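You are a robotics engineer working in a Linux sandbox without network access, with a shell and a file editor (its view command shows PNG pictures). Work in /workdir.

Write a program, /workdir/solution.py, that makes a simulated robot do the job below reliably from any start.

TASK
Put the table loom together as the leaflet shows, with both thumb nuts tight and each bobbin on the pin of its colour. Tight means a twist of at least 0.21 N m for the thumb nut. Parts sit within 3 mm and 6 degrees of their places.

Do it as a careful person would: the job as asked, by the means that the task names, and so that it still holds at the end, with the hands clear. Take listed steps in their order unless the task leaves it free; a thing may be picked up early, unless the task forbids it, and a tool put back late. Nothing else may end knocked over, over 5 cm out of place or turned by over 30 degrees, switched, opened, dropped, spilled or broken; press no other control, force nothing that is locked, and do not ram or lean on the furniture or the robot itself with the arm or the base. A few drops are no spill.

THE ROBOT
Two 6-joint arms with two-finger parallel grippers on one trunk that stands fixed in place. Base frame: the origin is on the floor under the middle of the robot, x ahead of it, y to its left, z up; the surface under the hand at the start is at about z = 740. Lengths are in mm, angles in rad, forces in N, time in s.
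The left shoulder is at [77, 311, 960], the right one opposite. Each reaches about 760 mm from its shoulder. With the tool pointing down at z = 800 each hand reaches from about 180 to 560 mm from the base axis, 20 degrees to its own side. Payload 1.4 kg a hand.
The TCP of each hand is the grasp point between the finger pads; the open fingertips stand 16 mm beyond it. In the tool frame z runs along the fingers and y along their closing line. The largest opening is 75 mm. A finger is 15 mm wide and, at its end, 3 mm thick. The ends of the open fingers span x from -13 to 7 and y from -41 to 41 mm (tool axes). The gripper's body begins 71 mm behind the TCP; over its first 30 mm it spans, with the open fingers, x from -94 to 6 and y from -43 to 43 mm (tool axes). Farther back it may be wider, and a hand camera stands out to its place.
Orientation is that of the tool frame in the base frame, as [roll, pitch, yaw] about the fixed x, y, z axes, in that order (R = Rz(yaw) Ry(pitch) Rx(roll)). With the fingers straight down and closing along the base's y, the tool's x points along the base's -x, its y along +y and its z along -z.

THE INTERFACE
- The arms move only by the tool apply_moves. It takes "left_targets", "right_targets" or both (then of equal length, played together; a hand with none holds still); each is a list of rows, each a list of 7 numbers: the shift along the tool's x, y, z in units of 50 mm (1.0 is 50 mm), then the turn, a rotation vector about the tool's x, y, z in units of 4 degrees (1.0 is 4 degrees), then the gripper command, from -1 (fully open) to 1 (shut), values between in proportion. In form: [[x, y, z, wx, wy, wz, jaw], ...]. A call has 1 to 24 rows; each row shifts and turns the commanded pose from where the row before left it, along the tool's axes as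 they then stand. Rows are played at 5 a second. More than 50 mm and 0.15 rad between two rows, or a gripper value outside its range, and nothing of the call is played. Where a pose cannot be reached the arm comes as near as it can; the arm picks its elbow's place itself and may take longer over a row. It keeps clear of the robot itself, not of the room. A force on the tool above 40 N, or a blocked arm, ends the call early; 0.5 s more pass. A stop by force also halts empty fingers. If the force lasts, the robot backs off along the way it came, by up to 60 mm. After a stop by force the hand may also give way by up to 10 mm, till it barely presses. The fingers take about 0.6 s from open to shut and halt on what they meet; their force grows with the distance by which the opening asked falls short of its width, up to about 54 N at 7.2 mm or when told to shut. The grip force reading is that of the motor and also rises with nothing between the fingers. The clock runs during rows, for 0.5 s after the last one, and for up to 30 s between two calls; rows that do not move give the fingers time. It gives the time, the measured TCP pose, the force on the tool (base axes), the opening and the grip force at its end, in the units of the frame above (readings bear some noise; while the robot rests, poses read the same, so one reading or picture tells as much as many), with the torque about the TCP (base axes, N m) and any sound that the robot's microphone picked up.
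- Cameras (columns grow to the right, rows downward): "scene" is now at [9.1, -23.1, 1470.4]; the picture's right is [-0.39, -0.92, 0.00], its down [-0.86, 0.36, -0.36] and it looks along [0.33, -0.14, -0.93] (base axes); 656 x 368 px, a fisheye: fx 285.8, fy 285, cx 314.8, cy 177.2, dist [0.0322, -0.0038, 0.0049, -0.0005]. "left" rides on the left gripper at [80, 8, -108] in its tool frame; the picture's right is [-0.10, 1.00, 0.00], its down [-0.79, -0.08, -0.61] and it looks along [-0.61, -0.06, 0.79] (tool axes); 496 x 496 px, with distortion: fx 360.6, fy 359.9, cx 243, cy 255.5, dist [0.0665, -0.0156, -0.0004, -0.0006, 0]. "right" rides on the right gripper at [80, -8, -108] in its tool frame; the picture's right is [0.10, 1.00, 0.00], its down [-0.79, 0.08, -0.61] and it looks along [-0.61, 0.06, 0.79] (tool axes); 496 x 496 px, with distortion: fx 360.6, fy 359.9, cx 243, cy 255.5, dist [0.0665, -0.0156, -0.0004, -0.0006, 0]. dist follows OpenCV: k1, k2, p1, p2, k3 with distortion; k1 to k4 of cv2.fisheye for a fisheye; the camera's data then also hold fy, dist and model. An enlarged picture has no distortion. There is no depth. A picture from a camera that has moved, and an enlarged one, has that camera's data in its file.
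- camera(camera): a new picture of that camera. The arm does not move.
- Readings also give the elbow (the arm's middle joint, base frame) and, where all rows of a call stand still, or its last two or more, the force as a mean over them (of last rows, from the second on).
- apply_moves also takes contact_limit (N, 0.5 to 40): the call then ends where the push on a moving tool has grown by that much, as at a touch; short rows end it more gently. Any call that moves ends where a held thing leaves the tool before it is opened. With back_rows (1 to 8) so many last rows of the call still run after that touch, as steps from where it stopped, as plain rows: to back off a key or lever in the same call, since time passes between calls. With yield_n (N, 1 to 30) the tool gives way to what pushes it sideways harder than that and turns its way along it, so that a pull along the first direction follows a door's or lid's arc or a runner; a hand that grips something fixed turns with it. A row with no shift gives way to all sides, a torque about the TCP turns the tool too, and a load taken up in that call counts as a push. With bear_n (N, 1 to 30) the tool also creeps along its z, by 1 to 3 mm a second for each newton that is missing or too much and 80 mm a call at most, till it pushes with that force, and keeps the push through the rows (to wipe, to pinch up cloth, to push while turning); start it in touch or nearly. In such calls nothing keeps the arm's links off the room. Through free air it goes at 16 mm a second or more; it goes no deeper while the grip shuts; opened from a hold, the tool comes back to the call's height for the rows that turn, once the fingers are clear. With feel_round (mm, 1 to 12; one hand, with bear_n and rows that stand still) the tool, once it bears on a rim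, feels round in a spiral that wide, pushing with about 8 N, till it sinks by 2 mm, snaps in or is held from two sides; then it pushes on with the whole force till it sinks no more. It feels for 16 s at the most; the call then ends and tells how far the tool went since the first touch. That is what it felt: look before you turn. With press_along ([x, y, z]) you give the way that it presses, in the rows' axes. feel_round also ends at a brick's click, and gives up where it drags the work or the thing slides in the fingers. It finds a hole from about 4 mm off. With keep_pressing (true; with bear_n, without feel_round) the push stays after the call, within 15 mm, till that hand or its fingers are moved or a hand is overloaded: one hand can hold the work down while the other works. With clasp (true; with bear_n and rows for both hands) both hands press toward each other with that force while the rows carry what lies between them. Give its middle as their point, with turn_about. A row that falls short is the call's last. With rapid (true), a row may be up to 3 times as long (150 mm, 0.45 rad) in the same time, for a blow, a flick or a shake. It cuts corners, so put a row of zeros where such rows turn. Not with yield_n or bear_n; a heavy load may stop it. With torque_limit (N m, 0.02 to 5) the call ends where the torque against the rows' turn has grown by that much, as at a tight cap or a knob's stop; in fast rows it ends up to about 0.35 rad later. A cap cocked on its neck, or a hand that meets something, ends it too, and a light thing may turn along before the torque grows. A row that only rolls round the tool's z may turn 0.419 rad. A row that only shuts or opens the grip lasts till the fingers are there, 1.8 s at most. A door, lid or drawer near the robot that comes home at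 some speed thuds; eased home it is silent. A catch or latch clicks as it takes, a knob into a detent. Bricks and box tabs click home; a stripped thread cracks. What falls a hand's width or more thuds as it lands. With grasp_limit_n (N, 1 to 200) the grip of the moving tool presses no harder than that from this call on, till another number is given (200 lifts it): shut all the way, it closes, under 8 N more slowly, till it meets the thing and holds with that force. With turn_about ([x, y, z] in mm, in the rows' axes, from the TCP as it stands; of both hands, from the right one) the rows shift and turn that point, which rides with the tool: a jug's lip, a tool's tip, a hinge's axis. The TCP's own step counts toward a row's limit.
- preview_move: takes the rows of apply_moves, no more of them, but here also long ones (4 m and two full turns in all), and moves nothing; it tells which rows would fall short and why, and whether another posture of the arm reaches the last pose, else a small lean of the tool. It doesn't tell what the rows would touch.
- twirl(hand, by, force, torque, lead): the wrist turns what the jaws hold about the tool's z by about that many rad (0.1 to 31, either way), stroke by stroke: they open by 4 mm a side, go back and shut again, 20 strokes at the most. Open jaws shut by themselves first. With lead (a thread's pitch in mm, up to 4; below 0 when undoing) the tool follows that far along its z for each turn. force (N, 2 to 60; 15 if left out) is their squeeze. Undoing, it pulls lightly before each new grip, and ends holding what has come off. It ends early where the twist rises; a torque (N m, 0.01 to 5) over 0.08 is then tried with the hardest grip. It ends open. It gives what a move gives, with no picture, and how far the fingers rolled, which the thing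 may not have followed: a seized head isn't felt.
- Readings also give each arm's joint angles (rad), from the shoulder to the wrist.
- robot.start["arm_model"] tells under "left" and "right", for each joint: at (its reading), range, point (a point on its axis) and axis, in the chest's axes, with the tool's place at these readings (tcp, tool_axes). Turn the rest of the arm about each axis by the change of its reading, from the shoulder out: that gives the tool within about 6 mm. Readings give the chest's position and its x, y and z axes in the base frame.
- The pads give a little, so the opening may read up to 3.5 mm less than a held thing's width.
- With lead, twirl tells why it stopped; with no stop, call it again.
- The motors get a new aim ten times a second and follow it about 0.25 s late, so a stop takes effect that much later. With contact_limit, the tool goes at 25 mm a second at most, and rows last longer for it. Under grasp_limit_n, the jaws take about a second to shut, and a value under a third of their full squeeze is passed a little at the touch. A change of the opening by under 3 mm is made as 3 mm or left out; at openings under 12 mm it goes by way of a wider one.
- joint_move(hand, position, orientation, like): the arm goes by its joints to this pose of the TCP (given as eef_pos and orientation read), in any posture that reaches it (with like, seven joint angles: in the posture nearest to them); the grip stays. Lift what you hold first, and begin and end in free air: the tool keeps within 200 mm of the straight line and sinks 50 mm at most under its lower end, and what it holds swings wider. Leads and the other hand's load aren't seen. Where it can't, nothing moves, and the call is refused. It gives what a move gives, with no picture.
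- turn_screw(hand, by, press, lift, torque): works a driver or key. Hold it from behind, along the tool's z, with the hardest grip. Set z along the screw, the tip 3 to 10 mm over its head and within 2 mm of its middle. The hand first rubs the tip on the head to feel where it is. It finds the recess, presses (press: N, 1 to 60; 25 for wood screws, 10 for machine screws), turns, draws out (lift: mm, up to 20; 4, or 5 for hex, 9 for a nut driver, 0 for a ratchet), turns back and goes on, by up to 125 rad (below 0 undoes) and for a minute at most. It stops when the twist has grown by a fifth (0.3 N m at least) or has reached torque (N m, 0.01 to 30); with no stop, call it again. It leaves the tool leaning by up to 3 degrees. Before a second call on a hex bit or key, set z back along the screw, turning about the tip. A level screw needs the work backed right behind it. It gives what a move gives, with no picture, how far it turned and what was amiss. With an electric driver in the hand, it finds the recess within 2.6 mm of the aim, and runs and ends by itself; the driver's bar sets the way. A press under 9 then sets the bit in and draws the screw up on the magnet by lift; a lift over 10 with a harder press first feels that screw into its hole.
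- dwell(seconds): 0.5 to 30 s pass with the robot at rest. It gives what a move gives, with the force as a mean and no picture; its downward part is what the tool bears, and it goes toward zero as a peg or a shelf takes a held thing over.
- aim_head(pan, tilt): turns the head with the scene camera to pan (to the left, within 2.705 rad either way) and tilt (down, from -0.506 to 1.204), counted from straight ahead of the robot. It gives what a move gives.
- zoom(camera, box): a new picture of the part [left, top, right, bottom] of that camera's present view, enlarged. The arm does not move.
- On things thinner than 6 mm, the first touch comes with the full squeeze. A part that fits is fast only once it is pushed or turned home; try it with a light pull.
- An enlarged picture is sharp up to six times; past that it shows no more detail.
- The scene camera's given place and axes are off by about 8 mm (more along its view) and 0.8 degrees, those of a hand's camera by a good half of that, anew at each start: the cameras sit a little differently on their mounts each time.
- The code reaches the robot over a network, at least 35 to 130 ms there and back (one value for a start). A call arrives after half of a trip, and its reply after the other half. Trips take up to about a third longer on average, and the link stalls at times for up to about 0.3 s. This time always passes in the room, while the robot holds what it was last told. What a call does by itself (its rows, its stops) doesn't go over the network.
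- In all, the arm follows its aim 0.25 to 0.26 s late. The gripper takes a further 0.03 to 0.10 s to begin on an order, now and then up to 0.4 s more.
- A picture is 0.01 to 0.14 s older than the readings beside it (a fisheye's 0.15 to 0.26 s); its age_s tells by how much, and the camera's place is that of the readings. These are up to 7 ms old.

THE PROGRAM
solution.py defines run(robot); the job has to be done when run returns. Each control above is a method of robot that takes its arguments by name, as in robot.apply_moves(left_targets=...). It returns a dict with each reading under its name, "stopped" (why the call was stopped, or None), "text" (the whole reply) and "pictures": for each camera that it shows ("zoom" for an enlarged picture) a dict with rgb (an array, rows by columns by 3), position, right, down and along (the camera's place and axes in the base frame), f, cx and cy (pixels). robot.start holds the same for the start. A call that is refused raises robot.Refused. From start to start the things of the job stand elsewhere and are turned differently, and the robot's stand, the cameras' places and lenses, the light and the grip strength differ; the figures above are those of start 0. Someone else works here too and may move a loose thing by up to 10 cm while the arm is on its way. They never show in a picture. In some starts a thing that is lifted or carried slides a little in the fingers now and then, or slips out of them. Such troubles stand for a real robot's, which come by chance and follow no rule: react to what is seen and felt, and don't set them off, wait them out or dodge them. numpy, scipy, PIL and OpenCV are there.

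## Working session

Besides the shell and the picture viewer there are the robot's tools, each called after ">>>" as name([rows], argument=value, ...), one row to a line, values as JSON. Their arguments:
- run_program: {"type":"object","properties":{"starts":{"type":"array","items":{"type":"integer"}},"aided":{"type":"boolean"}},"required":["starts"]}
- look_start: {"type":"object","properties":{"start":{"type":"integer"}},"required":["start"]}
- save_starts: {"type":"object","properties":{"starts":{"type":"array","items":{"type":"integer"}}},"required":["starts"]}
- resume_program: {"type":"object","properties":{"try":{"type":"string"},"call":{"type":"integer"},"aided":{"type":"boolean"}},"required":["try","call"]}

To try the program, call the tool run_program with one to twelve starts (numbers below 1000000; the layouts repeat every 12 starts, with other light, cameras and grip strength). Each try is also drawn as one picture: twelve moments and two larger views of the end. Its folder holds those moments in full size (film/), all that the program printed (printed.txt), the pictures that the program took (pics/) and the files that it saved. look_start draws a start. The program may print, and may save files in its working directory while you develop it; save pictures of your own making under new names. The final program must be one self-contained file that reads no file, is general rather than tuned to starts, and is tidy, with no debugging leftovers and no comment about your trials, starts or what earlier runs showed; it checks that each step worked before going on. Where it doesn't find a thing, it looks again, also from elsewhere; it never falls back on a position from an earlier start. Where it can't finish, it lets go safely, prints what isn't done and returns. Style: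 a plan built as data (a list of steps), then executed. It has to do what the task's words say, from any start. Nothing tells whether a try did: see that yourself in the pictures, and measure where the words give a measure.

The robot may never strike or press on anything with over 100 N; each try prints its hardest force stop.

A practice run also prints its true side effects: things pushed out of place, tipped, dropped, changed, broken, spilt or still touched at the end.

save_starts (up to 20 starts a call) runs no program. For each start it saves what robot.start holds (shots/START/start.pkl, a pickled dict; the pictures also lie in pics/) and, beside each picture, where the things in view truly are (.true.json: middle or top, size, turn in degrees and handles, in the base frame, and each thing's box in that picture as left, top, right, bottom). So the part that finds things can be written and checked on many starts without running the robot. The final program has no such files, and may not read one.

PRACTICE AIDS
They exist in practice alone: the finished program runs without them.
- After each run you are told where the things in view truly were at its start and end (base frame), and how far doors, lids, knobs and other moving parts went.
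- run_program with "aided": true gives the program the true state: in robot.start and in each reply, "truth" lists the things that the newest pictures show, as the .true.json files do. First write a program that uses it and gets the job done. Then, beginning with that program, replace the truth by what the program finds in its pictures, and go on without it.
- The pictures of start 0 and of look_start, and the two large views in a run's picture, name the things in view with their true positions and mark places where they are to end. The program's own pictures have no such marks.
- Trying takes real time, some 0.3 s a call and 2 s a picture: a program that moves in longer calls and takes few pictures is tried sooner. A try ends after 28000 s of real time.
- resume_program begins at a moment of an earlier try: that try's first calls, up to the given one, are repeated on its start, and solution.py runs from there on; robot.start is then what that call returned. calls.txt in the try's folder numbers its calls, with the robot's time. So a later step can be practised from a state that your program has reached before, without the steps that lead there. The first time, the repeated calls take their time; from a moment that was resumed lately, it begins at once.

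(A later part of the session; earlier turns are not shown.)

```bash
cd /workdir && cat src/30_vision.py src/40_kinematics.py
```

```text
# ---------------------------------------------------------------------------
# Vision: fit the shapes' edges to the edges in pictures
# ---------------------------------------------------------------------------

class Node:
    """A frame in the world's tree: a thing, a hand or a camera."""

    def __init__(self, name, local, shape=None, parent=None, cov=None, margin=0.0):
        self.name, self.local, self.shape, self.parent, self.cov = name, local, shape, parent, cov
        self.margin, self.anchor = margin, local

    @property
    def world(self):
        return self.local if self.parent is None else self.parent.world @ self.local

    @property
    def at(self):
        return self.world[:3, 3]

    def rides_on(self, other):
        return self is other or (self.parent is not None and self.parent.rides_on(other))

    def attach(self, parent):
        world = self.world
        self.parent = parent
        self.anchor = self.local = world if parent is None else inv(parent.world) @ world


class Picture:
    """An enlarged picture (it has no distortion) and the node of the camera that took it."""
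    BINS = 8

    def __init__(self, data, camera):
        self.camera = camera
        self.rgb = np.asarray(data['rgb'])
        self.f, self.centre = data['f'], np.array([data['cx'], data['cy']])
        self.size = np.array(self.rgb.shape[1::-1])
        self.tone = cv2.GaussianBlur(np.log(self.rgb.astype(np.float32) + 40), (0, 0), 0.7)
        self.maps = {}

    def project(self, points):
        """Pixels and camera coordinates of points in the world."""
        c = apply(inv(self.camera.world), points)
        return self.centre + self.f * c[..., :2] / np.maximum(c[..., 2:], 1e-3), c

    def rays(self, pixels):
        flat_ = (np.asarray(pixels, float) - self.centre) / self.f
        return unit(np.concatenate([flat_, np.ones_like(flat_[..., :1])], -1)) @ self.camera.world[:3, :3].T

    def inside(self, pixels, border=2):
        return ((pixels > border) & (pixels < self.size - 1 - border)).all(-1)

    def shows(self, node):
        c = apply(inv(self.camera.world), apply(node.world, node.shape.middle))
        edge = np.abs(self.centre + self.f * c[:2] / max(c[2], 1) - self.size / 2) - self.size / 2
        return c[2] > -node.shape.radius and (edge * max(c[2], 1) / self.f).max() < 1.3 * node.shape.radius

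    def sample(self, image, pixels):
        grid = pixels.astype(np.float32).reshape(len(pixels), -1, 2)
        return cv2.remap(image, grid, None, cv2.INTER_LINEAR, borderMode=cv2.BORDER_REPLICATE).reshape(
            *pixels.shape[:-1], -1)

    def nearness(self, width):
        """For each direction of an edge, how near each pixel is to such an edge."""
        if 'distance' not in self.maps:
            smooth = cv2.GaussianBlur(self.tone, (0, 0), 0.8)
            gx, gy = (cv2.Sobel(smooth, cv2.CV_32F, *d) / 8 for d in ((1, 0), (0, 1)))
            floor = max(0.012, 2.5 * np.median(np.hypot(gx, gy).max(2)))
            angle = np.arctan2(2 * (gx * gy).sum(2), (gx * gx - gy * gy).sum(2)) / 2
            ridge = cv2.Canny((gx * 8000).astype(np.int16), (gy * 8000).astype(np.int16),
                              8000 * floor, 16000 * floor, L2gradient=True) > 0
            self.maps['distance'] = np.array([
                cv2.distanceTransform(np.uint8(~(ridge & (np.abs(wrap(angle - a, np.pi)) < 0.33))), cv2.DIST_L2, 3)
                for a in np.arange(self.BINS) * np.pi / self.BINS])
        if width not in self.maps:
            near = np.exp(-0.5 * (np.minimum(self.maps['distance'], 99) / width) ** 2)
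            self.maps[width] = near - 0.6 * np.array([cv2.blur(n, (int(20 + 6 * width),) * 2) for n in near])
        return self.maps[width]


class Probes:
    """The visible edge points of one thing in one picture."""

    def __init__(self, picture, node, blockers, pitch=5.0):
        self.picture, self.node = picture, node
        eye, world = picture.camera.at, node.world
        points, tangents, dark, weight = node.shape.outline(apply(inv(world), eye))
        there = apply(world, points)
        pixels, c = picture.project(there)
        ahead = picture.project(apply(world, points + tangents * Shape.SPACING))[0] - pixels
        length = np.linalg.norm(ahead, axis=1)
        keep = picture.inside(pixels, 4) & (c[:, 2] > 20) & (length * c[:, 2] > 0.12 * picture.f * Shape.SPACING)
        run = np.cumsum(np.minimum(length * keep, pitch)) // pitch
        keep &= np.diff(run, prepend=-1) > 0
        for other in blockers:
            if keep.any() and other is not node:
                back = inv(other.world)
                keep[keep] = ~other.shape.hides(apply(back, eye), apply(back, there[keep]), other.margin - 0.3)
        if keep.any():
            keep[keep] = ~node.shape.hides(apply(inv(world), eye), points[keep], -0.3)
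        self.points, self.weight = points[keep], weight[keep, 0]
        self.along = unit(ahead[keep])
        self.normal = self.along[:, ::-1] * (-1, 1)
        darker = picture.project(apply(world, points[keep] + dark[keep] * 0.1))[0] - pixels[keep]
        self.sign = -np.sign(np.round((darker * self.normal).sum(1), 6))
        self.peaks = self.strength = self.miss = None

    def __len__(self):
        return len(self.points)

    def pixels(self):
        return self.picture.project(apply(self.node.world, self.points))[0]

    def slopes(self, free):
        """The points' pixels, and how they move with a nudge of each free node."""
        there = apply(self.node.world, self.points)
        pixels, c = self.picture.project(there)
        axes = self.picture.camera.world[:3, :3].T
        by_point = (axes[:2] - (c[:, :2] / c[:, 2:])[:, :, None] * axes[2]) * (self.picture.f / c[:, 2])[:, None, None]
        slopes = np.zeros((len(c), 2, 6 * len(free)))
        for i, node in enumerate(free):
            share = int(self.node.rides_on(node)) - int(self.picture.camera.rides_on(node))
            if share:
                frame = np.eye(3) if node.parent is None else node.parent.world[:3, :3]
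                slopes[..., 6 * i:6 * i + 3] = share * by_point @ frame
                slopes[..., 6 * i + 3:6 * i + 6] = share * np.cross((there - node.at)[:, None], by_point) @ frame
        return pixels, slopes

    def measure(self, reach):
        """Find the picture's edges across each point, within reach pixels."""
        self.origin = self.pixels()
        steps = np.arange(-reach - 1, reach + 1.01, 0.5)
        grid = (self.origin[:, None, None] + steps[:, None, None] * self.normal[:, None, None]
                + np.arange(-2, 3)[:, None] * self.along[:, None, None])
        strips = self.picture.sample(self.picture.tone, grid)
        change = (strips[:, 2:] - strips[:, :-2]).mean(2)
        size = np.linalg.norm(change, axis=2)
        size[self.sign[:, None] * change.sum(2) < 0] *= 0.1
        left, mid, right = size[:, :-2], size[:, 1:-1], size[:, 2:]
        top = (mid >= left) & (mid > right) & (mid > 0.022) & (mid > 1.8 * np.quantile(size, 0.25, axis=1)[:, None])
        place = steps[2:-2] + 0.25 * (left - right) / np.minimum(left - 2 * mid + right, -1e-9)
        strength = np.where(top, mid, 0)
        order = np.argsort(-strength, axis=1)[:, :4]
        self.peaks = np.take_along_axis(np.where(top, place, 99), order, 1)
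        self.strength = np.take_along_axis(strength, order, 1)

    def pull(self, pixels, width):
        """Each point's offset to its likeliest edge, and the trust in it."""
        offset = self.peaks - ((pixels - self.origin) * self.normal).sum(1)[:, None]
        merit = self.strength / (self.strength + 0.06) / (1 + (offset / width) ** 2) ** 2
        best = merit.argmax(1)[:, None]
        self.miss = np.take_along_axis(offset, best, 1)[:, 0]
        return self.miss, np.take_along_axis(merit, best, 1)[:, 0] * self.weight


class Fit:
    """Moves the free nodes, held by their covariances, till the things' edges lie on those in the pictures."""
    NOISE = 1.0

    def __init__(self, pictures, things, free, blockers):
        self.pictures, self.things, self.free, self.blockers = pictures, things, free, blockers
        self.prior = [node.local for node in free]
        self.cov = np.zeros((6 * len(free),) * 2)
        for i, node in enumerate(free):
            self.cov[6 * i:6 * i + 6, 6 * i:6 * i + 6] = node.cov
        self.stiffness = np.linalg.inv(self.cov)
        self.probes, self.posterior = [], self.cov
        self.random = np.random.default_rng(0)

    def place(self, locals_):
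        for node, local in zip(self.free, locals_):
            node.local = local

    def move(self, step):
        self.place([nudge(node.local, s) for node, s in zip(self.free, step.reshape(-1, 6))])

    def strain(self):
        return np.concatenate([gap(prior, node.local) for prior, node in zip(self.prior, self.free)])

    def probe(self, pitch=5.0):
        found = (Probes(p, node, self.blockers, pitch) for p in self.pictures for node in self.things)
        self.probes = [p for p in found if len(p)]

    def search(self, count, lead):
        """Draw poses of the leading nodes, narrow in on those near many edges, and return the best few."""
        self.probe(9.0)
        if not self.probes:
            return [np.zeros(len(self.cov))]
        root = np.linalg.cholesky(self.cov)[:, :6 * lead]
        size = root.shape[1]
        thin = max(1, round(sum(map(len, self.probes)) / 260))
        sets = []
        for p in self.probes:
            pixels, slopes = p.slopes(self.free)
            bins = np.round(np.arctan2(p.normal[:, 1], p.normal[:, 0]) / np.pi * Picture.BINS).astype(int)
            sets.append((p.picture, pixels[::thin], slopes[::thin] @ root, bins[::thin] % Picture.BINS,
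                         p.weight[::thin] * thin))
        moves = np.vstack([s[2].reshape(-1, size) for s in sets])
        gains, modes = np.linalg.eigh(moves.T @ moves / len(moves))
        gains = np.sqrt(np.maximum(gains, 1e-9))

        def score(draws, width):
            total = -0.7 * (draws ** 2).sum(1)
            for picture, pixels, slopes, bins, weight in sets:
                at = (slopes.reshape(-1, size) @ draws.T).reshape(len(pixels), 2, -1) + pixels[..., None] + 0.5
                u, v = (at[:, k].astype(np.int32).clip(0, picture.size[k] - 1) for k in (0, 1))
                total += weight @ picture.nearness(width)[bins[:, None], v, u]
            return total

        def distinct(draws, scores, apart, most):
            chosen, open_ = [], np.ones(len(draws), bool)
            seen = draws @ modes * gains
            while open_.any() and len(chosen) < most:
                chosen.append(np.where(open_, scores, -np.inf).argmax())
                open_ &= np.linalg.norm(seen - seen[chosen[-1]], axis=1) > apart
            return draws[chosen]

        widths = [w for w in (12, 8, 5, 3.5, 2.5, 1.7, 1.2) if w < max(gains.max() / 2, 2.6)]
        draws = self.random.normal(size=(4000 if gains.max() > 6 else 1200, size)) * 1.2
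        draws[0] = 0
        for width in widths + widths[-1:]:
            kept = distinct(draws, score(draws, width), 0.8 * width, 24)
            jitter = self.random.normal(size=(len(kept), 50, size)) * np.minimum(0.55, 0.55 * width / gains) @ modes.T
            jitter *= self.random.uniform(0.2, 1.3, (len(kept), 50, 1))
            jitter[:, 0] = 0
            draws = (kept[:, None] + jitter).reshape(-1, size)
        return list(distinct(draws, score(draws, widths[-1]), 2.5, count) @ root.T)

    def refine(self, stages=((7, 2.5), (4, 1.2), (3, 0.7))):
        for reach, width in stages:
            self.probe()
            for p in self.probes:
                p.measure(reach)
            for _ in range(4):
                normal, pull = self.stiffness.copy(), -self.stiffness @ self.strain()
                self.merit = -0.5 * self.strain() @ self.stiffness @ self.strain()
                for p in self.probes:
                    pixels, slopes = p.slopes(self.free)
                    rows = np.einsum('nk,nkj->nj', p.normal, slopes)
                    offset, trust = p.pull(pixels, width)
                    normal += rows.T @ (rows * trust[:, None]) / self.NOISE ** 2
                    pull += rows.T @ (offset * trust) / self.NOISE ** 2
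                    self.merit += trust.sum()
                self.move(np.linalg.solve(normal, pull))
        self.posterior = np.linalg.inv(normal)
        return self.merit

    def run(self, count=3, lead=1):
        tried = []
        for step in self.search(count, lead):
            self.place(self.prior)
            self.move(step)
            tried.append((self.refine(((6, 2.0), (3, 1.0))), [node.local for node in self.free]))
        self.place(max(tried, key=lambda t: t[0])[1])
        self.refine(((4, 1.0), (3, 0.7)))
        return self

    def support(self, *nodes):
        """The share of some things' visible edge points that lie on an edge, and their number."""
        own = [p for p in self.probes if p.node in nodes]
        total = sum(p.weight.sum() for p in own)
        return (sum(p.weight[np.abs(p.miss) < 1.0].sum() for p in own) / total if total else 0.0), total

    def cov_of(self, node):
        i = 6 * self.free.index(node)
        return self.posterior[i:i + 6, i:i + 6]


# ---------------------------------------------------------------------------
# The arm's geometry
# ---------------------------------------------------------------------------

JOINTS = [0, 1, 3, 4, 5, 6]
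FINGER_EDGE, FINGER_TIP = 6.3, 15.5


def finger_shape(side):
    """A finger, with its pad in the plane y = 0."""
    s = Shape()
    end, tip, knee, heel = ((FINGER_EDGE, side * y, z) for y, z in ((0, 15.5), (2.6, 15.5), (7.4, -11.2), (21.5, -45)))
    pad = [(-5.9, 0, 15.5), (-27.2, side * 0.5, -10), (-42.3, side * 1.5, -28)]
    s.line(tip, knee, EX, dark=-side * EY)
    s.line(knee, heel, EX, dark=-side * EY)
    s.line(end, tip, EX, dark=-EZ, weight=3, trim=0.7)
    s.line(end, pad[0], -side * EY, dark=-EZ)
    s.line(pad[0], pad[1], -side * EY, dark=EX, weight=0.5)
    s.line(pad[1], pad[2], -side * EY, dark=EX, weight=0.5)
    waist = (FINGER_EDGE, side * 0.6, -11.2)
    s.solid([end, tip, knee, waist, *pad[:2], (-5.9, side * 2.6, 15.5), (-27.2, side * 5, -10)])
    s.solid([knee, heel, waist, *pad[1:], (-42.3, side * 10, -28),
             *itertools.product((FINGER_EDGE, -60), (side * 3, side * 25), (-62,))])
    return s.finish()


def palm_shape():
    s = Shape()
    s.block((-94, 6), (-46, 46), (-88, -64))
    s.block((0, 12), (-60, 60), (-88, -57))
    s.lathe((-44, 0, 0), EZ, [(-200, 30), (-88, 30)], bare=(0,))
    return s.finish()


def limb_shape(length):
    s = Shape()
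    s.lathe((0, 0, 0), EX, [(-35, 45), (length + 35, 45)], bare=(0,))
    return s.finish()


def finger_points():
    """Points on the surface of the finger on the +y side, with its pad in the plane y = 0."""
    points = []
    for z, far, inner, outer in ((FINGER_TIP, -6, 0, 2.6), (10, -10.5, 0, 3.6), (4, -15.5, 0, 4.7), (-3, -21.5, 0, 5.9),
                                 (-11, -28, 0.5, 7.4), (-20, -36, 1, 11), (-29, -43, 1.5, 15), (-38, -54, 2, 18.5),
                                 (-47, -72, 2.5, 22), (-54, -94, 3, 24), (-63, -94, 3, 25)):
        for x in np.linspace(far, FINGER_EDGE, 2 + int((FINGER_EDGE - far) // (7 if z > -30 else 12))):
            points += [(x, inner, z), (x, outer, z)]
    return np.array(points)


def palm_balls(side):
    """Balls (centre and radius) that cover the gripper's body, the camera and its stalk."""
    balls = [(x, y, -76, 12) for x in np.linspace(-84, -4, 6) for y in np.linspace(-46, 46, 7)
             if x in (-84, -4) or abs(y) == 46 or y == 0]
    balls += [(-44, 0, z, 31) for z in (-110, -135, -160, -185)]
    balls += [(x, side * 8 * (x + 44) / 134, -120, 7) for x in range(-10, 80, 9)]
    balls += [(88, side * 8, -118, 19)]
    return np.array(balls, float)


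class Linkage:
    """One arm as its motors read it: a turret, three joints in one plane, a sideways wrist and a roll."""

    def __init__(self, model, chest):
        self.rest = np.array(model['at'])[JOINTS]
        self.limits = np.array(model['range'])[JOINTS]
        self.points = apply(chest, np.array(model['point'])[JOINTS])
        self.axes = unit(np.array(model['axis'])[JOINTS] @ chest[:3, :3].T)
        self.tool = chest @ pose(model['tcp'], Rotation.from_matrix(np.array(model['tool_axes']).T).as_matrix())
        p, a = self.points, self.axes
        wrist = p[4] + a[4] * ((p[5] - p[4]) @ a[4])
        self.wrist = apply(inv(self.tool), wrist)
        out = unit(np.cross(a[1], EZ))
        self.shoulder = np.array([(p[1] - p[0]) @ out, p[1][2]])
        links = np.array([p[2] - p[1], p[3] - p[2], wrist - p[3]])
        self.lengths = np.hypot(links @ out, links[:, 2])
        self.senses = np.sign([a[0][2], 1, 1, 1, a[4] @ out, a[5] @ self.tool[:3, 2]])
        self.zero = self.rest - self.angles(self.tool[None])[0][0] * self.senses

    def forward(self, q, stretch=(0, 0, 0)):
        """The tool's pose, the joints' places and their axes."""
        m, points, axes = np.eye(4), [], []
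        for i, (p, a) in enumerate(zip(self.points, self.axes)):
            if 2 <= i <= 4:
                m = shifted(m, stretch[i - 2] * unit(apply(m, p) - points[-1]))
            points.append(apply(m, p))
            axes.append(m[:3, :3] @ a)
            r = rot(a * (q[i] - self.rest[i]))
            m = m @ pose(p - r @ p, r)
        return m @ self.tool, np.array(points), np.array(axes)

    def angles(self, tools):
        """For many tool poses: geometric joint angles, reach to spare, and balls that cover the arm."""
        x, z = tools[:, :3, 0], tools[:, :3, 2]
        wrist = tools[:, :3, 3] + tools[:, :3, :3] @ self.wrist
        out = unit((wrist - self.points[0]) * (1, 1, 0))
        normal = np.cross(EZ, out)
        sideways = (z * normal).sum(1)
        link = unit(z - sideways[:, None] * normal)
        hinge = np.cross(link, normal)
        upper, fore, short = self.lengths
        end = wrist - short * link
        u, v = ((end - self.points[0]) * out).sum(1) - self.shoulder[0], self.shoulder[1] - end[:, 2]
        span = np.hypot(u, v)
        bend = np.arccos(np.clip((span ** 2 - upper ** 2 - fore ** 2) / (2 * upper * fore), -1, 1))
        dip = np.arctan2(v, u) - np.arctan2(fore * np.sin(bend), upper + fore * np.cos(bend))
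        pitch = np.arctan2(-link[:, 2], (link * out).sum(1))
        angles = np.stack([np.arctan2(out[:, 1], out[:, 0]), dip, bend, pitch - dip - bend,
                           np.arcsin(np.clip(sideways, -1, 1)),
                           np.arctan2((np.cross(-hinge, x) * z).sum(1), (-hinge * x).sum(1))], 1)
        back = -np.cos(dip + bend)[:, None] * out + np.sin(dip + bend)[:, None] * EZ
        balls = [(wrist + 50 * hinge, 38), (end, 45)] + [(end + d * back, 40) for d in (50, 100, 150, 200, 250)]
        return angles, upper + fore - span, np.stack([np.c_[c, np.full(len(c), r)] for c, r in balls], 1)

    def inverse(self, tools):
        """For many tool poses: joint angles, reach to spare, room to the joints' ends, and the arm's balls."""
        angles, spare, balls = self.angles(tools)
        q = self.zero + angles * self.senses
        return q, spare, np.minimum(q - self.limits[:, 0], self.limits[:, 1] - q).min(1), balls

    def within(self, q):
        """Joint angles kept off their ends, and the elbow off its straight place."""
        low = self.limits[:, 0] + 0.02
        low[2] = self.zero[2] + 0.14
        return np.clip(q, low, self.limits[:, 1] - 0.02)

    def solve(self, tool):
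        """Joint angles that give a pose exactly."""
        aim = tool
        for _ in range(3):
            q = self.inverse(aim[None])[0][0]
            aim = nudge(aim, gap(self.forward(q)[0], tool))
        return q


class Calibration:
    """Where the tool truly is at given joint readings: a Kalman filter on the arm's errors, fed by pictures."""
    OFFSETS, SAG, STRETCH, BASE, TOOL, DRIFT, SLACK = np.split(np.arange(36), [6, 9, 12, 18, 24, 30])
    SPREAD = np.r_[0.015, 0.015, 0.015, 0.03, 0.03, 0.03, [0.006] * 3, [1.5] * 3, [5] * 3, [0.8 * DEG] * 3, [1] * 3, [0.6 * DEG] * 3,
                   [0.7] * 3, [0.15 * DEG] * 3, 0.002, [0.0007] * 5]

    def __init__(self, link):
        self.link = link
        self.state, self.cov = np.zeros(36), np.diag(self.SPREAD ** 2)
        self.state[self.SAG] = 0.005

    def predict(self, q):
        """The tool's true pose, and how it moves with the errors (the first six: with the joints)."""
        x = self.state
        tool, points, axes = self.link.forward(q)
        masses = np.array([points[2], points[3], apply(tool, (-44, 0, -120))])
        load = np.array([-np.cross(masses[i - 1:] - points[i], EZ).sum(0) @ axes[i] for i in (1, 2, 3)])
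        load /= (900, 550, 190)
        true = q + x[self.OFFSETS] + x[self.SLACK] + np.r_[0, x[self.SAG] * load, 0, 0]
        tool, points, axes = self.link.forward(true, x[self.STRETCH])
        at, frame, none = tool[:3, 3], tool[:3, :3], np.zeros((3, 3))
        joints = np.vstack([np.cross(axes, at - points).T, axes.T])
        links = unit(np.diff(points[1:5], axis=0)).T
        slopes = np.hstack([joints, joints[:, 1:4] * load, np.vstack([links, none]),
                            np.block([[np.eye(3), -skew(at - points[0])], [none, np.eye(3)]]),
                            np.block([[frame, none], [none, frame]]), np.eye(6), joints])
        return nudge(tool, slopes[:, 12:30] @ x[12:30]), slopes

    def aim(self, goal):
        """The joint readings at which the tool truly has a pose, or comes nearest to it."""
        q = self.link.inverse(goal[None])[0][0] - self.state[self.OFFSETS]
        scale = np.r_[1, 1, 1, 200, 200, 200]
        for _ in range(8):
            q = self.link.within(q)
            tool, slopes = self.predict(q)
            miss, slopes = gap(tool, goal) * scale, slopes[:, :6] * scale[:, None]
            if np.abs(miss).max() < 0.03:
                break
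            q = q + np.linalg.solve(slopes.T @ slopes + 20 * np.eye(6), slopes.T @ miss)
        return self.link.within(q)

    def moved(self, change):
        """What holds only for one place fades as the joints move."""
        keep = np.ones(36)
        keep[self.DRIFT] = 0.96 * np.exp(-np.linalg.norm(change) / 0.8)
        keep[self.SLACK] = 0.3
        self.state *= keep
        self.cov = self.cov * np.outer(keep, keep) + np.diag((1 - keep ** 2) * self.SPREAD ** 2)

    def doubt(self, q):
        slopes = self.predict(q)[1]
        return slopes @ self.cov @ slopes.T + spread(0.1, 0.03)

    def learn(self, q, seen, cov):
        """Take over a pose and its covariance that a fit has made of the predicted ones."""
        tool, slopes = self.predict(q)
        gain = self.cov @ slopes.T @ np.linalg.inv(self.doubt(q))
        self.cov = self.cov - gain @ (self.doubt(q) - cov) @ gain.T
        self.state = self.state + gain @ gap(tool, seen)
```

```bash
cd /workdir && cat src/45_grips.py src/50_arm.py src/60_bench.py src/70_builder.py
```

```text
# ---------------------------------------------------------------------------
# Ways to hold each kind of part
# ---------------------------------------------------------------------------

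DOWN = np.diag([-1.0, 1.0, -1.0])
PAD_MIDDLE = np.array([-2.0, 0.0, 5.0])
PAD_POINTS = np.array([(x, 0, z) for z in np.arange(14.0, -10, -2.5) for x in np.arange(5, 0.83 * z - 18, -2.5)])
FINGER_POINTS = finger_points()


def tools_apply(tools, points):
    """Points of the tool, for each of many tool poses."""
    return points @ tools[:, :3, :3].transpose(0, 2, 1) + tools[:, None, :3, 3]


def spins(count, axis=EZ):
    return [pose(r=rot(axis * a)) for a in np.arange(count) * 2 * np.pi / count]


class Kind:
    """A kind of part: its shape, the turns that leave it alike, and its grips as tool poses in its frame.

    Each pinch is a turn (degrees) that takes y to its closing line, a width, and places for the pads' middle,
    with a price for each.
    """

    def __init__(self, shape, alike, pinches):
        self.shape, self.alike = SHAPES[shape], np.array(alike)
        grips, widths, prices = [], [], []
        for (turn, width, places), lean in itertools.product(pinches, np.arange(-180, 180, 7.5) * DEG):
            turn = rot(np.multiply(turn, DEG))
            frame = turn @ rot(-EY * lean) @ DOWN
            for x, z, price in places:
                grips.append(pose(turn @ (x, 0, z) - frame @ PAD_MIDDLE, frame))
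                widths.append(width)
                prices.append(price)
        grips, widths = np.array(grips), np.array(widths, float)
        across = grips[:, None, :3, 1] * widths[:, None, None] / 2
        pads, fingers = tools_apply(grips, PAD_POINTS), tools_apply(grips, FINGER_POINTS[::2] * (1, 0, 1))
        palm = palm_balls(0)
        touch = np.min([(self.distance(pads + side * (across - unit(across))) < 0).sum(1) for side in (-1, 1)], 0)
        room = np.min([self.distance(fingers + side * (across + 2 * unit(across))).min(1) for side in (-1, 1)], 0)
        keep = (touch >= 8) & (room > 0.3) & ((self.distance(tools_apply(grips, palm[:, :3])) - palm[:, 3]).min(1) > 6)
        self.grips, self.widths, self.prices = grips[keep], widths[keep], (prices + 14 / np.maximum(touch, 1))[keep]
        spans = (np.linspace(a, b, 2 + int((b - a) // 14)) for a, b in zip(self.shape.low, self.shape.high))
        grid = np.array(list(itertools.product(*spans)))
        self.points = np.vstack([grid[self.shape.distance(grid) < 5], self.shape.corners[::5]])

    def distance(self, points):
        return self.shape.distance(points.reshape(-1, 3)).reshape(points.shape[:-1])


def places(xs, zs, price=0.0, per_mm=0.0):
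    return [(x, z, price + per_mm * abs(x)) for x in xs for z in zs]


def kinds():
    square = (0, 0, 0)
    barrel = places((-45, -20, 0), (0, 3, 5), per_mm=0.015)
    return {
        'side': Kind('side', spins(2), [(square, 16, places((-38, -20, 0, 20), (66, 74), per_mm=0.015)
                                         + places((-76, -60), (52,), per_mm=0.02) + places((-77,), (70,), per_mm=0.02))]),
        'heddle': Kind('heddle', spins(2), [(square, 10, places((-52, -40, -20, 0), (109,), per_mm=0.01)
                                             + places((-55,), (80, 95), 0.8))]),
        'warp roller': Kind('roller', [a @ b for a in spins(2) for b in spins(45, EX)],
                            [(square, 32.6, barrel), (square, 23.4, places((-91, -94), (0, 2), 1.0))]),
        'kilim roller': Kind('roller', spins(2), [((roll, 0, 0), 32.6, barrel) for roll in range(-40, 41, 10)]),
        'rail': Kind('rail', spins(2), [(square, 18, places((-76, -60, -45, -38, -30, -22, 0), (8, 10, 12), 0, 0.015))]),
        'nut': Kind('nut', spins(48), [(square, 28.4, places((0,), (10, 12, 14, 16)))]),
        'bobbin': Kind('bobbin', spins(36), [(square, 27.5, places((0,), (26, 33)))]),
        'comb': Kind('comb', spins(2), [(square, 12, places((-13, 0), (28,)))]
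                     + [((0, 0, bearing), 19, places((0,), (66, 76), 0.6)) for bearing in range(0, 180, 15)])}


def clearance(balls, things, limit=40.0):
    """The least distance from the table and from things, for each row of balls (centre and radius)."""
    centres, radii = balls[..., :3].reshape(-1, 3), balls[..., 3].ravel()
    least = np.minimum(centres[:, 2] - TABLE_Z - radii, limit)
    for thing in things:
        own = apply(inv(thing.world), centres)
        near = np.maximum(thing.shape.low - own, own - thing.shape.high).max(1) - radii < least
        if near.any():
            least[near] = np.minimum(least[near], thing.shape.distance(own[near]) - radii[near])
    return least.reshape(balls.shape[:-1]).min(-1)


# ---------------------------------------------------------------------------
# One arm: moving its true pose, by rows of apply_moves
# ---------------------------------------------------------------------------

OPEN = 75.0


def camera_pose(picture):
    axes = np.array([picture['right'], picture['down'], picture['along']]).T
    return pose(picture['position'], Rotation.from_matrix(axes).as_matrix())


def between(a, b, step, turn):
    """Poses on the straight way from a to b, without a."""
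    way = gap(a, b)
    count = max(1, int(np.ceil(max(np.linalg.norm(way[:3]) / step, np.linalg.norm(way[3:]) / turn))))
    return [nudge(a, way * i / count) for i in range(1, count + 1)]


class Arm:
    SHAKE = np.array([0.008, 0.006, 0.008, 0.02, 0.025, 0.03])
    FADING = np.array([1, 1, -0.8, -0.8, 0.6, 0.6, -0.45, -0.45, 0.3, 0.3, -0.15, -0.15, 0])

    def __init__(self, robot, name):
        self.robot, self.name = robot, name
        self.side = 1 if name == 'left' else -1
        start = robot.start
        self.link = Linkage(start['arm_model'][name], pose(start['chest position'], np.array(start['chest axes']).T))
        self.calibration = Calibration(self.link)
        self.hand = Node(name, np.eye(4), palm_shape(), margin=2)
        self.fingers = [Node('finger', np.eye(4), finger_shape(side), self.hand, margin=1.3) for side in (-1, 1)]
        self.limbs = [Node('limb', np.eye(4), limb_shape(length), margin=5) for length in self.link.lengths]
        self.q = self.held = self.stopped = None
        self.read(start)
        self.command, self.aim, self.bias, self.opening = self.reading, self.q, np.zeros(6), self.width
        self.camera = Node('camera', inv(self.reading) @ camera_pose(start['pictures'][name]), parent=self.hand)

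    @property
    def body(self):
        return [self.hand, *self.fingers, *self.limbs]

    def read(self, reply):
        self.reading = pose(reply[self.name + '_eef_pos'],
                            Rotation.from_euler('xyz', reply[self.name + '_orientation']).as_matrix())
        q = self.link.solve(self.reading)
        if self.q is not None:
            self.calibration.moved(q - self.q)
        self.q, self.width, self.stopped = q, reply[self.name + '_width'], reply.get('stopped')
        self.force, self.torque = np.array(reply[self.name + '_force']), np.array(reply[self.name + '_torque'])
        self.hand.local = self.calibration.predict(q)[0]
        for finger, side in zip(self.fingers, (-1, 1)):
            finger.local = pose((0, side * self.width / 2, 0))
        joints = self.link.forward(q)[1]
        for limb, a, b in zip(self.limbs, joints[1:], joints[2:]):
            along, across = unit(b - a), unit(np.cross(b - a, b - joints[0] + EZ))
            limb.local = pose(a, np.array([along, across, np.cross(along, across)]).T)

    @property
    def aimed(self):
        """The true pose that the arm was last sent to."""
        return self.calibration.predict(self.aim)[0]

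    def play(self, path, opening=None, **options):
        """Go through joint angles; the opening is one for all or one for each. False if the arm was stopped."""
        openings = np.broadcast_to(self.opening if opening is None else opening, len(path))
        targets, last = [], self.command
        for q, width in zip(path, openings):
            targets += [(m, width) for m in between(last, self.link.forward(q + self.bias)[0], 49, 0.148)]
            last = targets[-1][0]
        self.aim, self.opening = path[-1], openings[-1]
        for first in range(0, len(targets), 24):
            rows, passed = [], []
            for target, width in targets[first:first + 24]:
                step = inv(self.command) @ target
                rows.append([*(step[:3, 3] / 50), *(rotvec(step[:3, :3]) / (4 * DEG)), 1 - 2 * width / OPEN])
                passed += between(self.command, target, 1, 0.004)
                self.command = target
            self.read(self.robot.apply_moves(**{self.name + '_targets': np.array(rows).tolist()}, **options))
            if self.stopped:
                self.command = min(passed, key=lambda m: np.linalg.norm(gap(m, self.reading) * (1, 1, 1, 150, 150, 150)))
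                self.aim = self.link.solve(self.command) - self.bias
                log(f'  STOPPED {self.name}: {self.stopped} F {self.force}')  #DEV
                return False
        return True

    def line(self, *goals, step=25.0, turn=0.1):
        """Joint angles along straight ways through true poses."""
        ends = (self.aimed, *goals)
        return [self.calibration.aim(m) for a, b in zip(ends, ends[1:]) for m in between(a, b, step, turn)]

    def settling(self, q):
        """A fading shake of the joints, which frees them from their friction."""
        return list(q + self.FADING[:, None] * self.SHAKE)

    def balls(self, tools, widths, slack=0.0):
        """For many tool poses: reach to spare, room to the joints' ends, and balls that cover hand and arm."""
        _, spare, room, arm = self.link.inverse(tools)
        reach = np.broadcast_to(widths, len(tools))[:, None] / 2 + slack * (FINGER_POINTS[:, 1] > 0)
        fingers = [tools_apply(tools, (FINGER_POINTS + reach[..., None] * EY) * (1, side, 1)) for side in (-1, 1)]
        palm = palm_balls(self.side)
        centres = np.concatenate([*fingers, tools_apply(tools, palm[:, :3]), arm[..., :3]], 1)
        radii = np.r_[np.zeros(len(FINGER_POINTS) * 2), palm[:, 3] + 3, arm[0, :, 3] + 3]
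        return spare, room, np.concatenate([centres, np.broadcast_to(radii[:, None], (*centres.shape[:2], 1))], 2)

    def prices(self, tools, widths, slack, things):
        """How awkward each tool pose is to work at and to rise from; infinite where it cannot be done."""
        higher = tools.copy()
        higher[:, 2, 3] += 35
        spare, room = np.min([self.link.inverse(t)[1:3] for t in (tools, higher)], 0)
        prices = np.full(len(tools), np.inf)
        able = np.flatnonzero((spare > 5) & (room > 0.07))
        for some in np.array_split(able, 1 + len(able) // 300) if len(able) else ():
            clear = clearance(self.balls(tools[some], widths[some], slack)[2], things, 8.0)
            price = 4 * np.exp(-spare[some] / 10) + 3 * np.exp(-room[some] / 0.12) + 3 * np.exp(-clear / 1.5)
            prices[some] = np.where(clear > 0.4, price + 0.6 * (1 + tools[some, 2, 2]), np.inf)
        return prices

    def lifted(self, tool, level):
        """A pose raised to a level, and drawn toward the shoulder where that is out of reach."""
        tool = raised(tool, max(0, level - tool[2, 3]))
        back = unit((self.link.points[0] - tool[:3, 3]) * (1, 1, 0))
        for _ in range(40):
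            if self.link.inverse(tool[None])[1][0] > 6:
                break
            tool = shifted(tool, 4 * back)
        return tool

    def route(self, goal, things, width):
        """Joint angles that go up, over and down to a true pose, as low as is safe; None if there is no way."""
        start, best = self.aimed, (8.0, None)
        for level in np.arange(min(start[2, 3], goal[2, 3]), 1100, 12):
            ups = [self.lifted(m, level) for m in (start, goal)]
            a, b = self.link.inverse(np.array(ups))[0]
            count = 1 + int(max(np.linalg.norm(gap(*ups)[:3]) / 15, np.abs(a - b).max() / 0.05))
            tools = np.array([self.link.forward(q)[0] for q in np.linspace(a, b, count + 1)])
            _, room, balls = self.balls(tools, width)
            if self.held:
                carried = tools_apply(tools @ self.held.local, self.held.kind.points)
                balls = np.concatenate([balls, np.pad(carried, ((0, 0), (0, 0), (0, 1)))], 1)
            clear = clearance(balls, things).min()
            if room.min() > 0.03 and clear > best[0]:
                best = (clear, ups)
                if clear > 20:
                    break
        if best[1] is None:
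            return None
        up, over = best[1]
        a, b = self.calibration.aim(up), self.calibration.aim(over)
        count = 1 + int(max(np.linalg.norm(gap(up, over)[:3]) / 38, np.abs(a - b).max() / 0.11,
                            np.linalg.norm(gap(up, over)[3:]) / 0.13))
        down = [self.calibration.aim(m) for m in between(over, goal, 22, 0.1)]
        return self.line(up, step=35) + [a] + list(np.linspace(a, b, count + 1)[1:]) + [b] + down


# ---------------------------------------------------------------------------
# The bench: where everything is, kept up by pictures
# ---------------------------------------------------------------------------

RESTING = spread((0.6, 0.6, 0.2), (0.15, 0.15, 0.5))
MOUNTED = spread(0.3, (0.6, 0.3, 0.3))
HELD = spread((1.0, 0.3, 1.0), (0.7, 1.5, 0.7))


def fisheye_pixel(picture, point):
    c = apply(inv(camera_pose(picture)), point)
    angle = np.arctan2(np.hypot(*c[:2]), c[2])
    bent = angle * (1 + np.dot(picture['dist'][:4], angle ** np.array([2, 4, 6, 8])))
    return (picture['cx'], picture['cy']) + bent * unit(c[:2]) * (picture['f'], picture['fy'])


class Bench:
    def __init__(self, robot):
        self.robot = robot
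        self.kinds = kinds()
        self.arms = [Arm(robot, name) for name in ('left', 'right')]
        self.things, self.fences = [], []
        self.board = self.fisheye = self.head = None

    def blockers(self):
        return self.things + [node for arm in self.arms for node in arm.body]

    def obstacles(self, arm, *but):
        others = [node for other in self.arms if other is not arm for node in other.body]
        return [thing for thing in self.things if thing not in but] + self.fences + others

    def raise_head(self):
        self.robot.aim_head(pan=0.0, tilt=0.95)
        self.fisheye = self.robot.camera(camera='scene')['pictures']['scene']

    def glance(self, point, half=54):
        """An enlarged picture of a place by the head's camera."""
        size = np.array(self.fisheye['rgb'].shape[1::-1])
        u, v = np.clip(fisheye_pixel(self.fisheye, point), half, size - half).round().astype(int).tolist()
        data = self.robot.zoom(camera='scene', box=[u - half, v - half, u + half, v + half])['pictures']['zoom']
        if self.head is None:
            self.head = Node('head', camera_pose(data), cov=spread(8, 0.8))
        return Picture(data, self.head)

    def shoot(self, arm):
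        return Picture(self.robot.zoom(camera=arm.name, box=[0, 0, 496, 496])['pictures']['zoom'], arm.camera)

    def find_mount(self, arm):
        """Measure where a hand's camera sits, from its own fingers."""
        arm.camera.cov = spread(3.5, 0.5)
        fit = Fit([self.shoot(arm)], arm.fingers, [arm.camera], arm.fingers).run()
        show(fit, f'mount {arm.name} {fit.support(*arm.fingers)[0]:.2f}')  #DEV
        return fit.support(*arm.fingers)[0] > 0.6

    def look(self, arm, focus=None, doubt=None):
        """Fit the hand, and a part that it holds or is near, to a new picture; returns the part's support."""
        picture = self.shoot(arm)
        arm.hand.cov = arm.calibration.doubt(arm.q)
        lead, rest = [arm.hand], [thing for thing in self.things if thing is not focus and picture.shows(thing)]
        for thing in rest:
            thing.local = thing.anchor
        if focus:
            lead.append(focus)
            usual, focus.cov = focus.cov, focus.cov if doubt is None else doubt
        fit = Fit([picture], lead[1:] + rest, lead + rest, self.blockers()).run(lead=len(lead))
        arm.calibration.learn(arm.q, arm.hand.local, fit.cov_of(arm.hand))
        show(fit, f'look {arm.name} hand {dg(fit.strain()[:6])} rest {np.round(fit.support(*rest), 2)}' + (f' {focus.name} {dg(fit.strain()[6:12])} {np.round(fit.support(focus), 2)}' if focus else ''))  #DEV
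        if focus:
            focus.cov, focus.anchor = usual, focus.local
            return fit.support(focus)[0]
        return fit.support(*rest)[0]


# ---------------------------------------------------------------------------
# Picking and placing
# ---------------------------------------------------------------------------

class Setback(Exception):
    """Something did not go as meant; the step is begun again from what is then seen."""


class Builder:
    PICK_SLACK, PLACE_SLACK = 6.0, 2.5

    def __init__(self, bench):
        self.bench = bench

    def rate(self, arm, part, where, slack):
        """For each grip of a part at a pose: the price of its easiest alike tool pose, and that pose."""
        kind = part.kind
        tools = where @ kind.alike[:, None] @ kind.grips[None]
        prices = arm.prices(tools.reshape(-1, 4, 4), np.tile(kind.widths, len(kind.alike)), slack,
                            self.bench.obstacles(arm, part)).reshape(len(kind.alike), -1)
        return prices.min(0), tools[prices.argmin(0), np.arange(len(kind.grips))]

    def travel(self, arm, goal, opening=None, settle=True):
        width = max(arm.width, opening or 0)
        path = arm.route(goal, self.bench.obstacles(arm, arm.held), width)
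        if path is None:
            raise Setback('no free way')
        self.go(arm, path + (arm.settling(path[-1]) if settle else []), opening)

    def go(self, arm, path, opening=None, **options):
        if not arm.play(path, opening, **options):
            raise Setback(arm.stopped)

    def pick(self, arm, part, tool, width):
        bench, relative = self.bench, inv(part.world) @ tool
        top = apply(part.world, part.kind.points)[:, 2].max()
        rise = min(45, max(20, top + 25 - tool[2, 3]))
        self.travel(arm, raised(tool, rise), min(OPEN, width + 2 * self.PICK_SLACK + 6), settle=False)
        bench.look(arm, part, spread((2, 2, 0.3), (0.2, 0.2, 2)))
        path = arm.line(raised(part.world @ relative, rise), part.world @ relative, step=12)
        self.go(arm, path + arm.settling(path[-1]), width + 2 * self.PICK_SLACK)
        bench.look(arm, part)
        log('  at grip, off', dg(gap(part.world @ relative, arm.hand.local)))  #DEV
        off = inv(relative) @ inv(part.world) @ arm.hand.local
        self.go(arm, [arm.aim] * 3, 0.0)
        log('  width', arm.width, 'of', width)  #DEV
        if abs(arm.width - width + 1) > 3.5:
            raise Setback('the grip missed')
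        part.parent, arm.held = arm.hand, part
        part.anchor = part.local = inv(relative @ pose(off[:3, 3] * (1, 0, 1), rot(rotvec(off[:3, :3]) * EY)))
        part.cov = HELD
```

```bash
cd /workdir && cat dev/hooks.py dev/e1.py dev/lib.py dev/mont.py; ls runs runs/008_start0 runs/008_start0/ov shots/0 shots/0/pics; cat runs/008_start0/calls.txt | cut -c1-200
```

```text
# ======================= DEV =======================
import os, pickle, time
np.set_printoptions(precision=1, suppress=True, linewidth=220)
_T = {'f': None, 'n': 0, 'calls': 0, 't0': time.time(), 'rt': 0.0, 'clock': 0}
def dg(g): return np.r_[g[:3], np.asarray(g[3:6]) / DEG]
def log(*a):
    if _T['f'] is None: _T['f'] = open('trace.txt', 'w', buffering=1)
    print(f"[{_T['calls']:3d} {time.time() - _T['t0']:4.0f}s]", *a, file=_T['f'])
def show(fit, text):
    _T['n'] += 1
    log(f"  p{_T['n']:03d}", text)
    os.makedirs('ov', exist_ok=True)
    for k, pic in enumerate(fit.pictures):
        s = 1.5
        im = cv2.resize(pic.rgb[..., ::-1], None, fx=s, fy=s, interpolation=cv2.INTER_CUBIC)
        for p in fit.probes:
            if p.picture is pic:
                for (u, v), m in zip((p.pixels() + .5) * s - .5, p.miss):
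                    cv2.circle(im, (int(round(u * 8)), int(round(v * 8))), 8, (0, 255, 0) if abs(m) < 1 else (255, 0, 255), -1, cv2.LINE_AA, 3)
        cv2.imwrite(f"ov/p{_T['n']:03d}{'' if k == 0 else k}.jpg", im, [1, 88])
class Rec:
    def __init__(s, robot): s.r = robot; s.start = robot.start; s.Refused = robot.Refused; s.log = [('start', {}, robot.start)]; s.last = robot.start; s.keep = False
    def __getattr__(s, n):
        def f(**k):
            t = time.time(); r = getattr(s.r, n)(**k); _T['calls'] += 1; _T['rt'] += time.time() - t; s.last = r
            if s.keep: s.log.append((n, k, r))
            for line in r.get('text', '').split('\n'):
                if 'sound' in line.lower() or 'heard' in line.lower(): log('  HEARD', line[:200])
            return r
        return f
def truth_survey(b):
    """Dev only: first poses from the truth, refined by the head's camera."""
    b.raise_head(); truth = [t for t in b.robot.last['truth'] if 'board' not in t['name'] and 'frame' not in t['name']]
    y = [t for t in truth if 'heddle' in t['name']][0]['centre'][1]
    truth += [dict(name='board', centre=(585, y - 165, 0), yaw=-90), dict(name='frame tray', centre=(560, y + 100, 0), yaw=-90)]
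    for t in truth:
        k = [k for k in SHAPES if k in t['name']]
        if not k: continue
        k = k[0]; x, y, z = t['centre']; yaw = t['yaw'] * DEG + (np.pi / 2 if k in ('board', 'side', 'rail', 'tray') else 0)
        z0 = 759.9 if k == 'roller' else 740 if k in ('board', 'tray') else 743.6
        n = Node(t['name'], flat(x, y, z0, yaw), SHAPES[k], cov=RESTING); n.kind = b.kinds.get(t['name'], b.kinds.get(k)); b.things.append(n)
        if k == 'board': b.board = n; n.cov = spread((.3, .3, .01), (.01, .01, .1))
    yb = b.board.at[1]
    pics = [b.glance((570, yb + d, 760)) for d in (0, 265, -260)]
    Fit(pics, b.things, [b.head], b.blockers()).run()
    f = Fit(pics, b.things, [b.head] + b.things, b.blockers()); f.refine(); show(f, 'survey')
    for n in b.things: n.anchor = n.local
    s = Shape(); s.block((155, 220), (-185, 185), (0, 260)); b.fences.append(Node('leaflet', b.board.local, s.finish()))
def save_state(b, name='state'):
    idx = lambda n: None if n is None else b.things.index(n) if n in b.things else n.name
    d = dict(calls=_T['calls'], fisheye=b.fisheye, head=b.head.local, start=b.robot.start0 if 'start0' in b.robot.__dict__ else b.robot.start,
             things=[dict(name=t.name, local=t.local, anchor=t.anchor, cov=t.cov, parent=idx(t.parent), shape=[k for k in SHAPES if SHAPES[k] is t.shape][0],
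                          kind=([k for k in b.kinds if b.kinds[k] is getattr(t, 'kind', None)] + [None])[0],
                          extra={k: v for k, v in t.__dict__.items() if k in ('colour', 'mounted', 'lost', 'step')}) for t in b.things],
             fences=[(f.name, f.world, f.shape.low, f.shape.high) for f in b.fences], extra={k: v for k, v in b.__dict__.items() if k in ('pins',)},
             arms=[dict(state=a.calibration.state, cov=a.calibration.cov, cam=a.camera.local, held=idx(a.held), hand=a.hand.local, fingers=[f.local for f in a.fingers], limbs=[f.local for f in a.limbs],
                        rest={k: v for k, v in a.__dict__.items() if isinstance(v, (np.ndarray, float, int))}) for a in b.arms])
    pickle.dump(d, open(f"{name}_{_T['calls']}.pkl", 'wb')); log('saved', name, _T['calls'])
def load_state(robot, path):
    d = pickle.load(open(path, 'rb')); robot.start = robot.start0 = d['start']; b = Bench(robot); _T['calls'] = d['calls']
    b.fisheye = d['fisheye']; b.head = Node('head', d['head'], cov=spread(8, .8)); b.__dict__.update(d['extra'])
    for t in d['things']:
        n = Node(t['name'], t['local'], SHAPES[t['shape']], cov=t['cov']); n.anchor = t['anchor']; n.kind = b.kinds.get(t['kind']); n.__dict__.update(t['extra']); b.things.append(n)
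        if t['shape'] == 'board': b.board = n
    node = lambda i: None if i is None else b.things[i] if isinstance(i, int) else [a.hand for a in b.arms if a.name == i][0]
    for n, t in zip(b.things, d['things']): n.parent = node(t['parent'])
    for name, m, lo, hi in d['fences']:
        s = Shape(); s.block(*zip(lo, hi)); b.fences.append(Node(name, m, s.finish()))
    for a, s in zip(b.arms, d['arms']):
        a.calibration.state, a.calibration.cov, a.camera.local, a.held, a.hand.local = s['state'], s['cov'], s['cam'], node(s['held']), s['hand']; a.__dict__.update(s['rest'])
        for f, m in zip(a.fingers + a.limbs, s['fingers'] + s['limbs']): f.local = m
    return b
def desc(arm, T):
    q, sp, room, _ = arm.link.inverse(T[None]); z = T[:3, 2]
    return f'{T[:3,3].round()} lean {np.degrees(np.arccos(-z[2])):.0f} az {np.degrees(np.arctan2(z[1],z[0])):.0f} tiltY {np.degrees(np.arcsin(T[2,1])):.0f} spare {sp[0]:.0f} room {room[0]:.2f}'
_run = globals().get('run')
def run(robot):
    import traceback
    _T.update(f=None, n=0, calls=0, t0=time.time(), rt=0.0)
    R = Rec(robot)
    try: (globals().get('experiment') or _run)(R)
    except Exception: log(traceback.format_exc()); print('CRASH', traceback.format_exc()[-300:])
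    finally:
        log('end; robot time', round(_T['rt']), 'cpu', round(time.process_time()), 'clock', R.last.get('clock'))
        if R.keep: pickle.dump(R.log, open('log.pkl', 'wb'))
def experiment(R):
    b = Bench(R); truth_survey(b); B = Builder(b); L, Rr = b.arms
    for a in b.arms: b.find_mount(a)
    part = min((t for t in b.things if 'side' in t.name), key=lambda t: t.at[1])
    seat = flat(25, 75, 8)
    p1, t1 = B.rate(L, part, part.world, 6); p2, t2 = B.rate(L, part, b.board.world @ seat, 2.5)
    i = (p1 + p2 + part.kind.prices).argmin(); log('pick', desc(L, t1[i]), 'place', desc(L, t2[i]))
    seat = inv(b.board.world) @ t2[i] @ inv(part.kind.grips[i]); part.local = t1[i] @ inv(part.kind.grips[i])
    B.travel(L, raised(t1[i], 110), settle=False); b.look(L)
    B.pick(L, part, t1[i], 16)
    B.go(L, L.line(raised(L.aimed, 30), step=10)); b.look(L, part)
    goal = lambda h: raised(b.board.world @ seat, h) @ inv(part.local)
    B.travel(L, goal(30)); b.look(L, part, spread(3, 4)); save_state(b)
    rng = np.random.default_rng(0)
    def report(tag, q, G):
        rd = (L.q - q) * 1000; pred = dg(gap(G, L.hand.local)); b.look(L, part)
        log(tag, 'read-aim mrad', rd, 'pred err', pred, 'true err', dg(gap(G, L.hand.local)), 'F', L.force)
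    for k in range(6):
        G = shifted(goal(20), np.r_[rng.normal(size=2) * 1.5, 0]); q = L.calibration.aim(G)
        B.go(L, [q] + L.settling(q)); report('dither', q, G)
    for k in range(7):
        G = shifted(goal(20), np.r_[rng.normal(size=2) * 1.5, 0]); q = L.calibration.aim(G)
        up = L.calibration.aim(raised(G, 18)) - q; r = np.sign(up) * np.maximum(np.abs(up), [.02, .03, .03, .025, .025, .025]); r[[0, 4, 5]] = np.abs(r[[0, 4, 5]])
        if k == 0: log('up', up * 1000, 'retract', dg(gap(G, L.calibration.predict(q + r)[0])))
        B.go(L, [q + r * s for s in (1, 1, .7, .45, .25, .1, 0)]); report('oneway', q, G)
    for k in range(5):
        G = shifted(goal(20), np.r_[rng.normal(size=2) * 1.5, 0]); q = L.calibration.aim(G)
        amp = np.array([.012, .016, .018, .016, .016, .016])
        B.go(L, [q + amp * s for s in (1, 1, -.9, -.9, .8, .8, -.7, -.7, .6, .6, -.5, -.5, .4, .4, -.3, -.3, .2, .2, -.1, 0)]); report('dither2', q, G)
import glob,pickle,sys,time
sys.path.insert(0,'/workdir/dev')
log=print
def show(f,t): print(t)
for _f in sorted(glob.glob('/workdir/src/*.py')):
    exec(compile(open(_f).read(),_f,'exec'))
from mont import mont
np.set_printoptions(precision=2,suppress=True,linewidth=200)
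def campose(d): 
    return pose(d['position'],Rotation.from_matrix(np.array([d['right'],d['down'],d['along']]).T).as_matrix())
def dg(g): return np.r_[g[:3],g[3:]/DEG]
def overlay(fit,pic,scale=2,box=None):
    im=cv2.resize(pic.rgb[...,::-1],None,fx=scale,fy=scale,interpolation=cv2.INTER_CUBIC).copy()
    for p in fit.probes:
        if p.picture is pic:
            miss=p.miss if p.miss is not None else np.zeros(len(p))
            for (u,v),m in zip((p.pixels()+.5)*scale-.5,miss):
                cv2.circle(im,(int(round(u*8)),int(round(v*8))),9,(0,255,0) if abs(m)<1 else (255,0,255),-1,cv2.LINE_AA,3)
    return im
def loadlog(run): return pickle.load(open(glob.glob(f'/workdir/runs/{run:03d}_*/log.pkl')[0],'rb'))
def true_world(truth):
    out=[]
    for t in truth:
        k=[k for k in SHAPES if k in t['name']]
        if not k: continue
        k=k[0]; x,y,z=t['centre']; yaw=t['yaw']*DEG
        if k in('board','side','rail','tray'): yaw+=np.pi/2
        z0=z if k=='roller' else t['foot_top_z'][0]
        out.append(Node(t['name'],flat(x,y,z0,yaw),SHAPES[k],cov=spread((1,1,.05),(.05,.05,1))))
    return out
import sys,cv2,numpy as np
def mont(files,out,cols=3,size=520):
    ims=[]
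    for f in files:
        im=cv2.imread(f) if isinstance(f,str) else f
        s=size/max(im.shape[:2]); im=cv2.resize(im,None,fx=s,fy=s,interpolation=cv2.INTER_AREA if s<1 else cv2.INTER_CUBIC)
        c=np.zeros((size,size,3),np.uint8); c[:im.shape[0],:im.shape[1]]=im[:size,:size]
        if isinstance(f,str): cv2.putText(c,f.split('/')[-1][:-4],(4,14),0,0.5,(0,255,255),1)
        ims.append(c)
    while len(ims)%cols: ims.append(np.zeros_like(ims[0]))
    cv2.imwrite(out,np.vstack([np.hstack(ims[i:i+cols]) for i in range(0,len(ims),cols)]))
if __name__=='__main__': mont(sys.argv[4:],sys.argv[1],int(sys.argv[2]),int(sys.argv[3]))
runs:
002_start1
003_start0
004_start0
005_start0
005_start12
006_start0
007_start0
008_start0

runs/008_start0:
calls.txt
film
film.png
ov
pics
printed.txt
solution.py
state_19.pkl
trace.txt

runs/008_start0/ov:
p001.jpg
p0011.jpg
p0012.jpg
p002.jpg
p003.jpg
p004.jpg
p005.jpg
p006.jpg
p007.jpg
p008.jpg
p009.jpg
p010.jpg
p011.jpg
p012.jpg
p013.jpg
p014.jpg
p015.jpg
p016.jpg
p017.jpg
p018.jpg
p019.jpg
p020.jpg
p021.jpg
p022.jpg
p023.jpg
p024.jpg
p025.jpg
p026.jpg

shots/0:
pics
start.pkl

shots/0/pics:
000_left.json
000_left.png
000_left.true.json
000_right.json
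000_right.png
000_right.true.json
000_scene.json
000_scene.png
000_scene.true.json
1 2.3 s aim_head
2 2.4 s camera
3 2.5 s zoom
4 2.6 s zoom
5 2.7 s zoom
6 4.8 s zoom
7 5.0 s zoom
8 9.0 s apply_moves
9 9.1 s zoom
10 11.6 s apply_moves
11 11.7 s zoom
12 16.2 s apply_moves
13 16.3 s zoom
14 17.9 s apply_moves
15 19.1 s apply_moves
16 19.2 s zoom
17 25.1 s apply_moves
18 27.8 s apply_moves
19 27.9 s zoom
20 31.5 s apply_moves
21 31.6 s zoom
22 35.3 s apply_moves
23 35.4 s zoom
24 39.0 s apply_moves
25 39.1 s zoom
26 42.8 s apply_moves
27 42.9 s zoom
28 46.5 s apply_moves
29 46.6 s zoom
30 50.3 s apply_moves
31 50.4 s zoom
32 52.7 s apply_moves
33 52.8 s zoom
34 55.1 s apply_moves
35 55.2 s zoom
36 57.4 s apply_moves
37 57.5 s zoom
38 59.8 s apply_moves
39 59.9 s zoom
40 62.1 s apply_moves
41 62.2 s zoom
42 64.5 s apply_moves
43 64.6 s zoom
44 66.9 s apply_moves
45 67.0 s zoom
46 71.8 s apply_moves
47 71.9 s zoom
48 76.8 s apply_moves
49 76.9 s zoom
50 81.8 s apply_moves
51 81.9 s zoom
52 86.7 s apply_moves
53 86.8 s zoom
54 91.7 s apply_moves
55 91.8 s zoom
```

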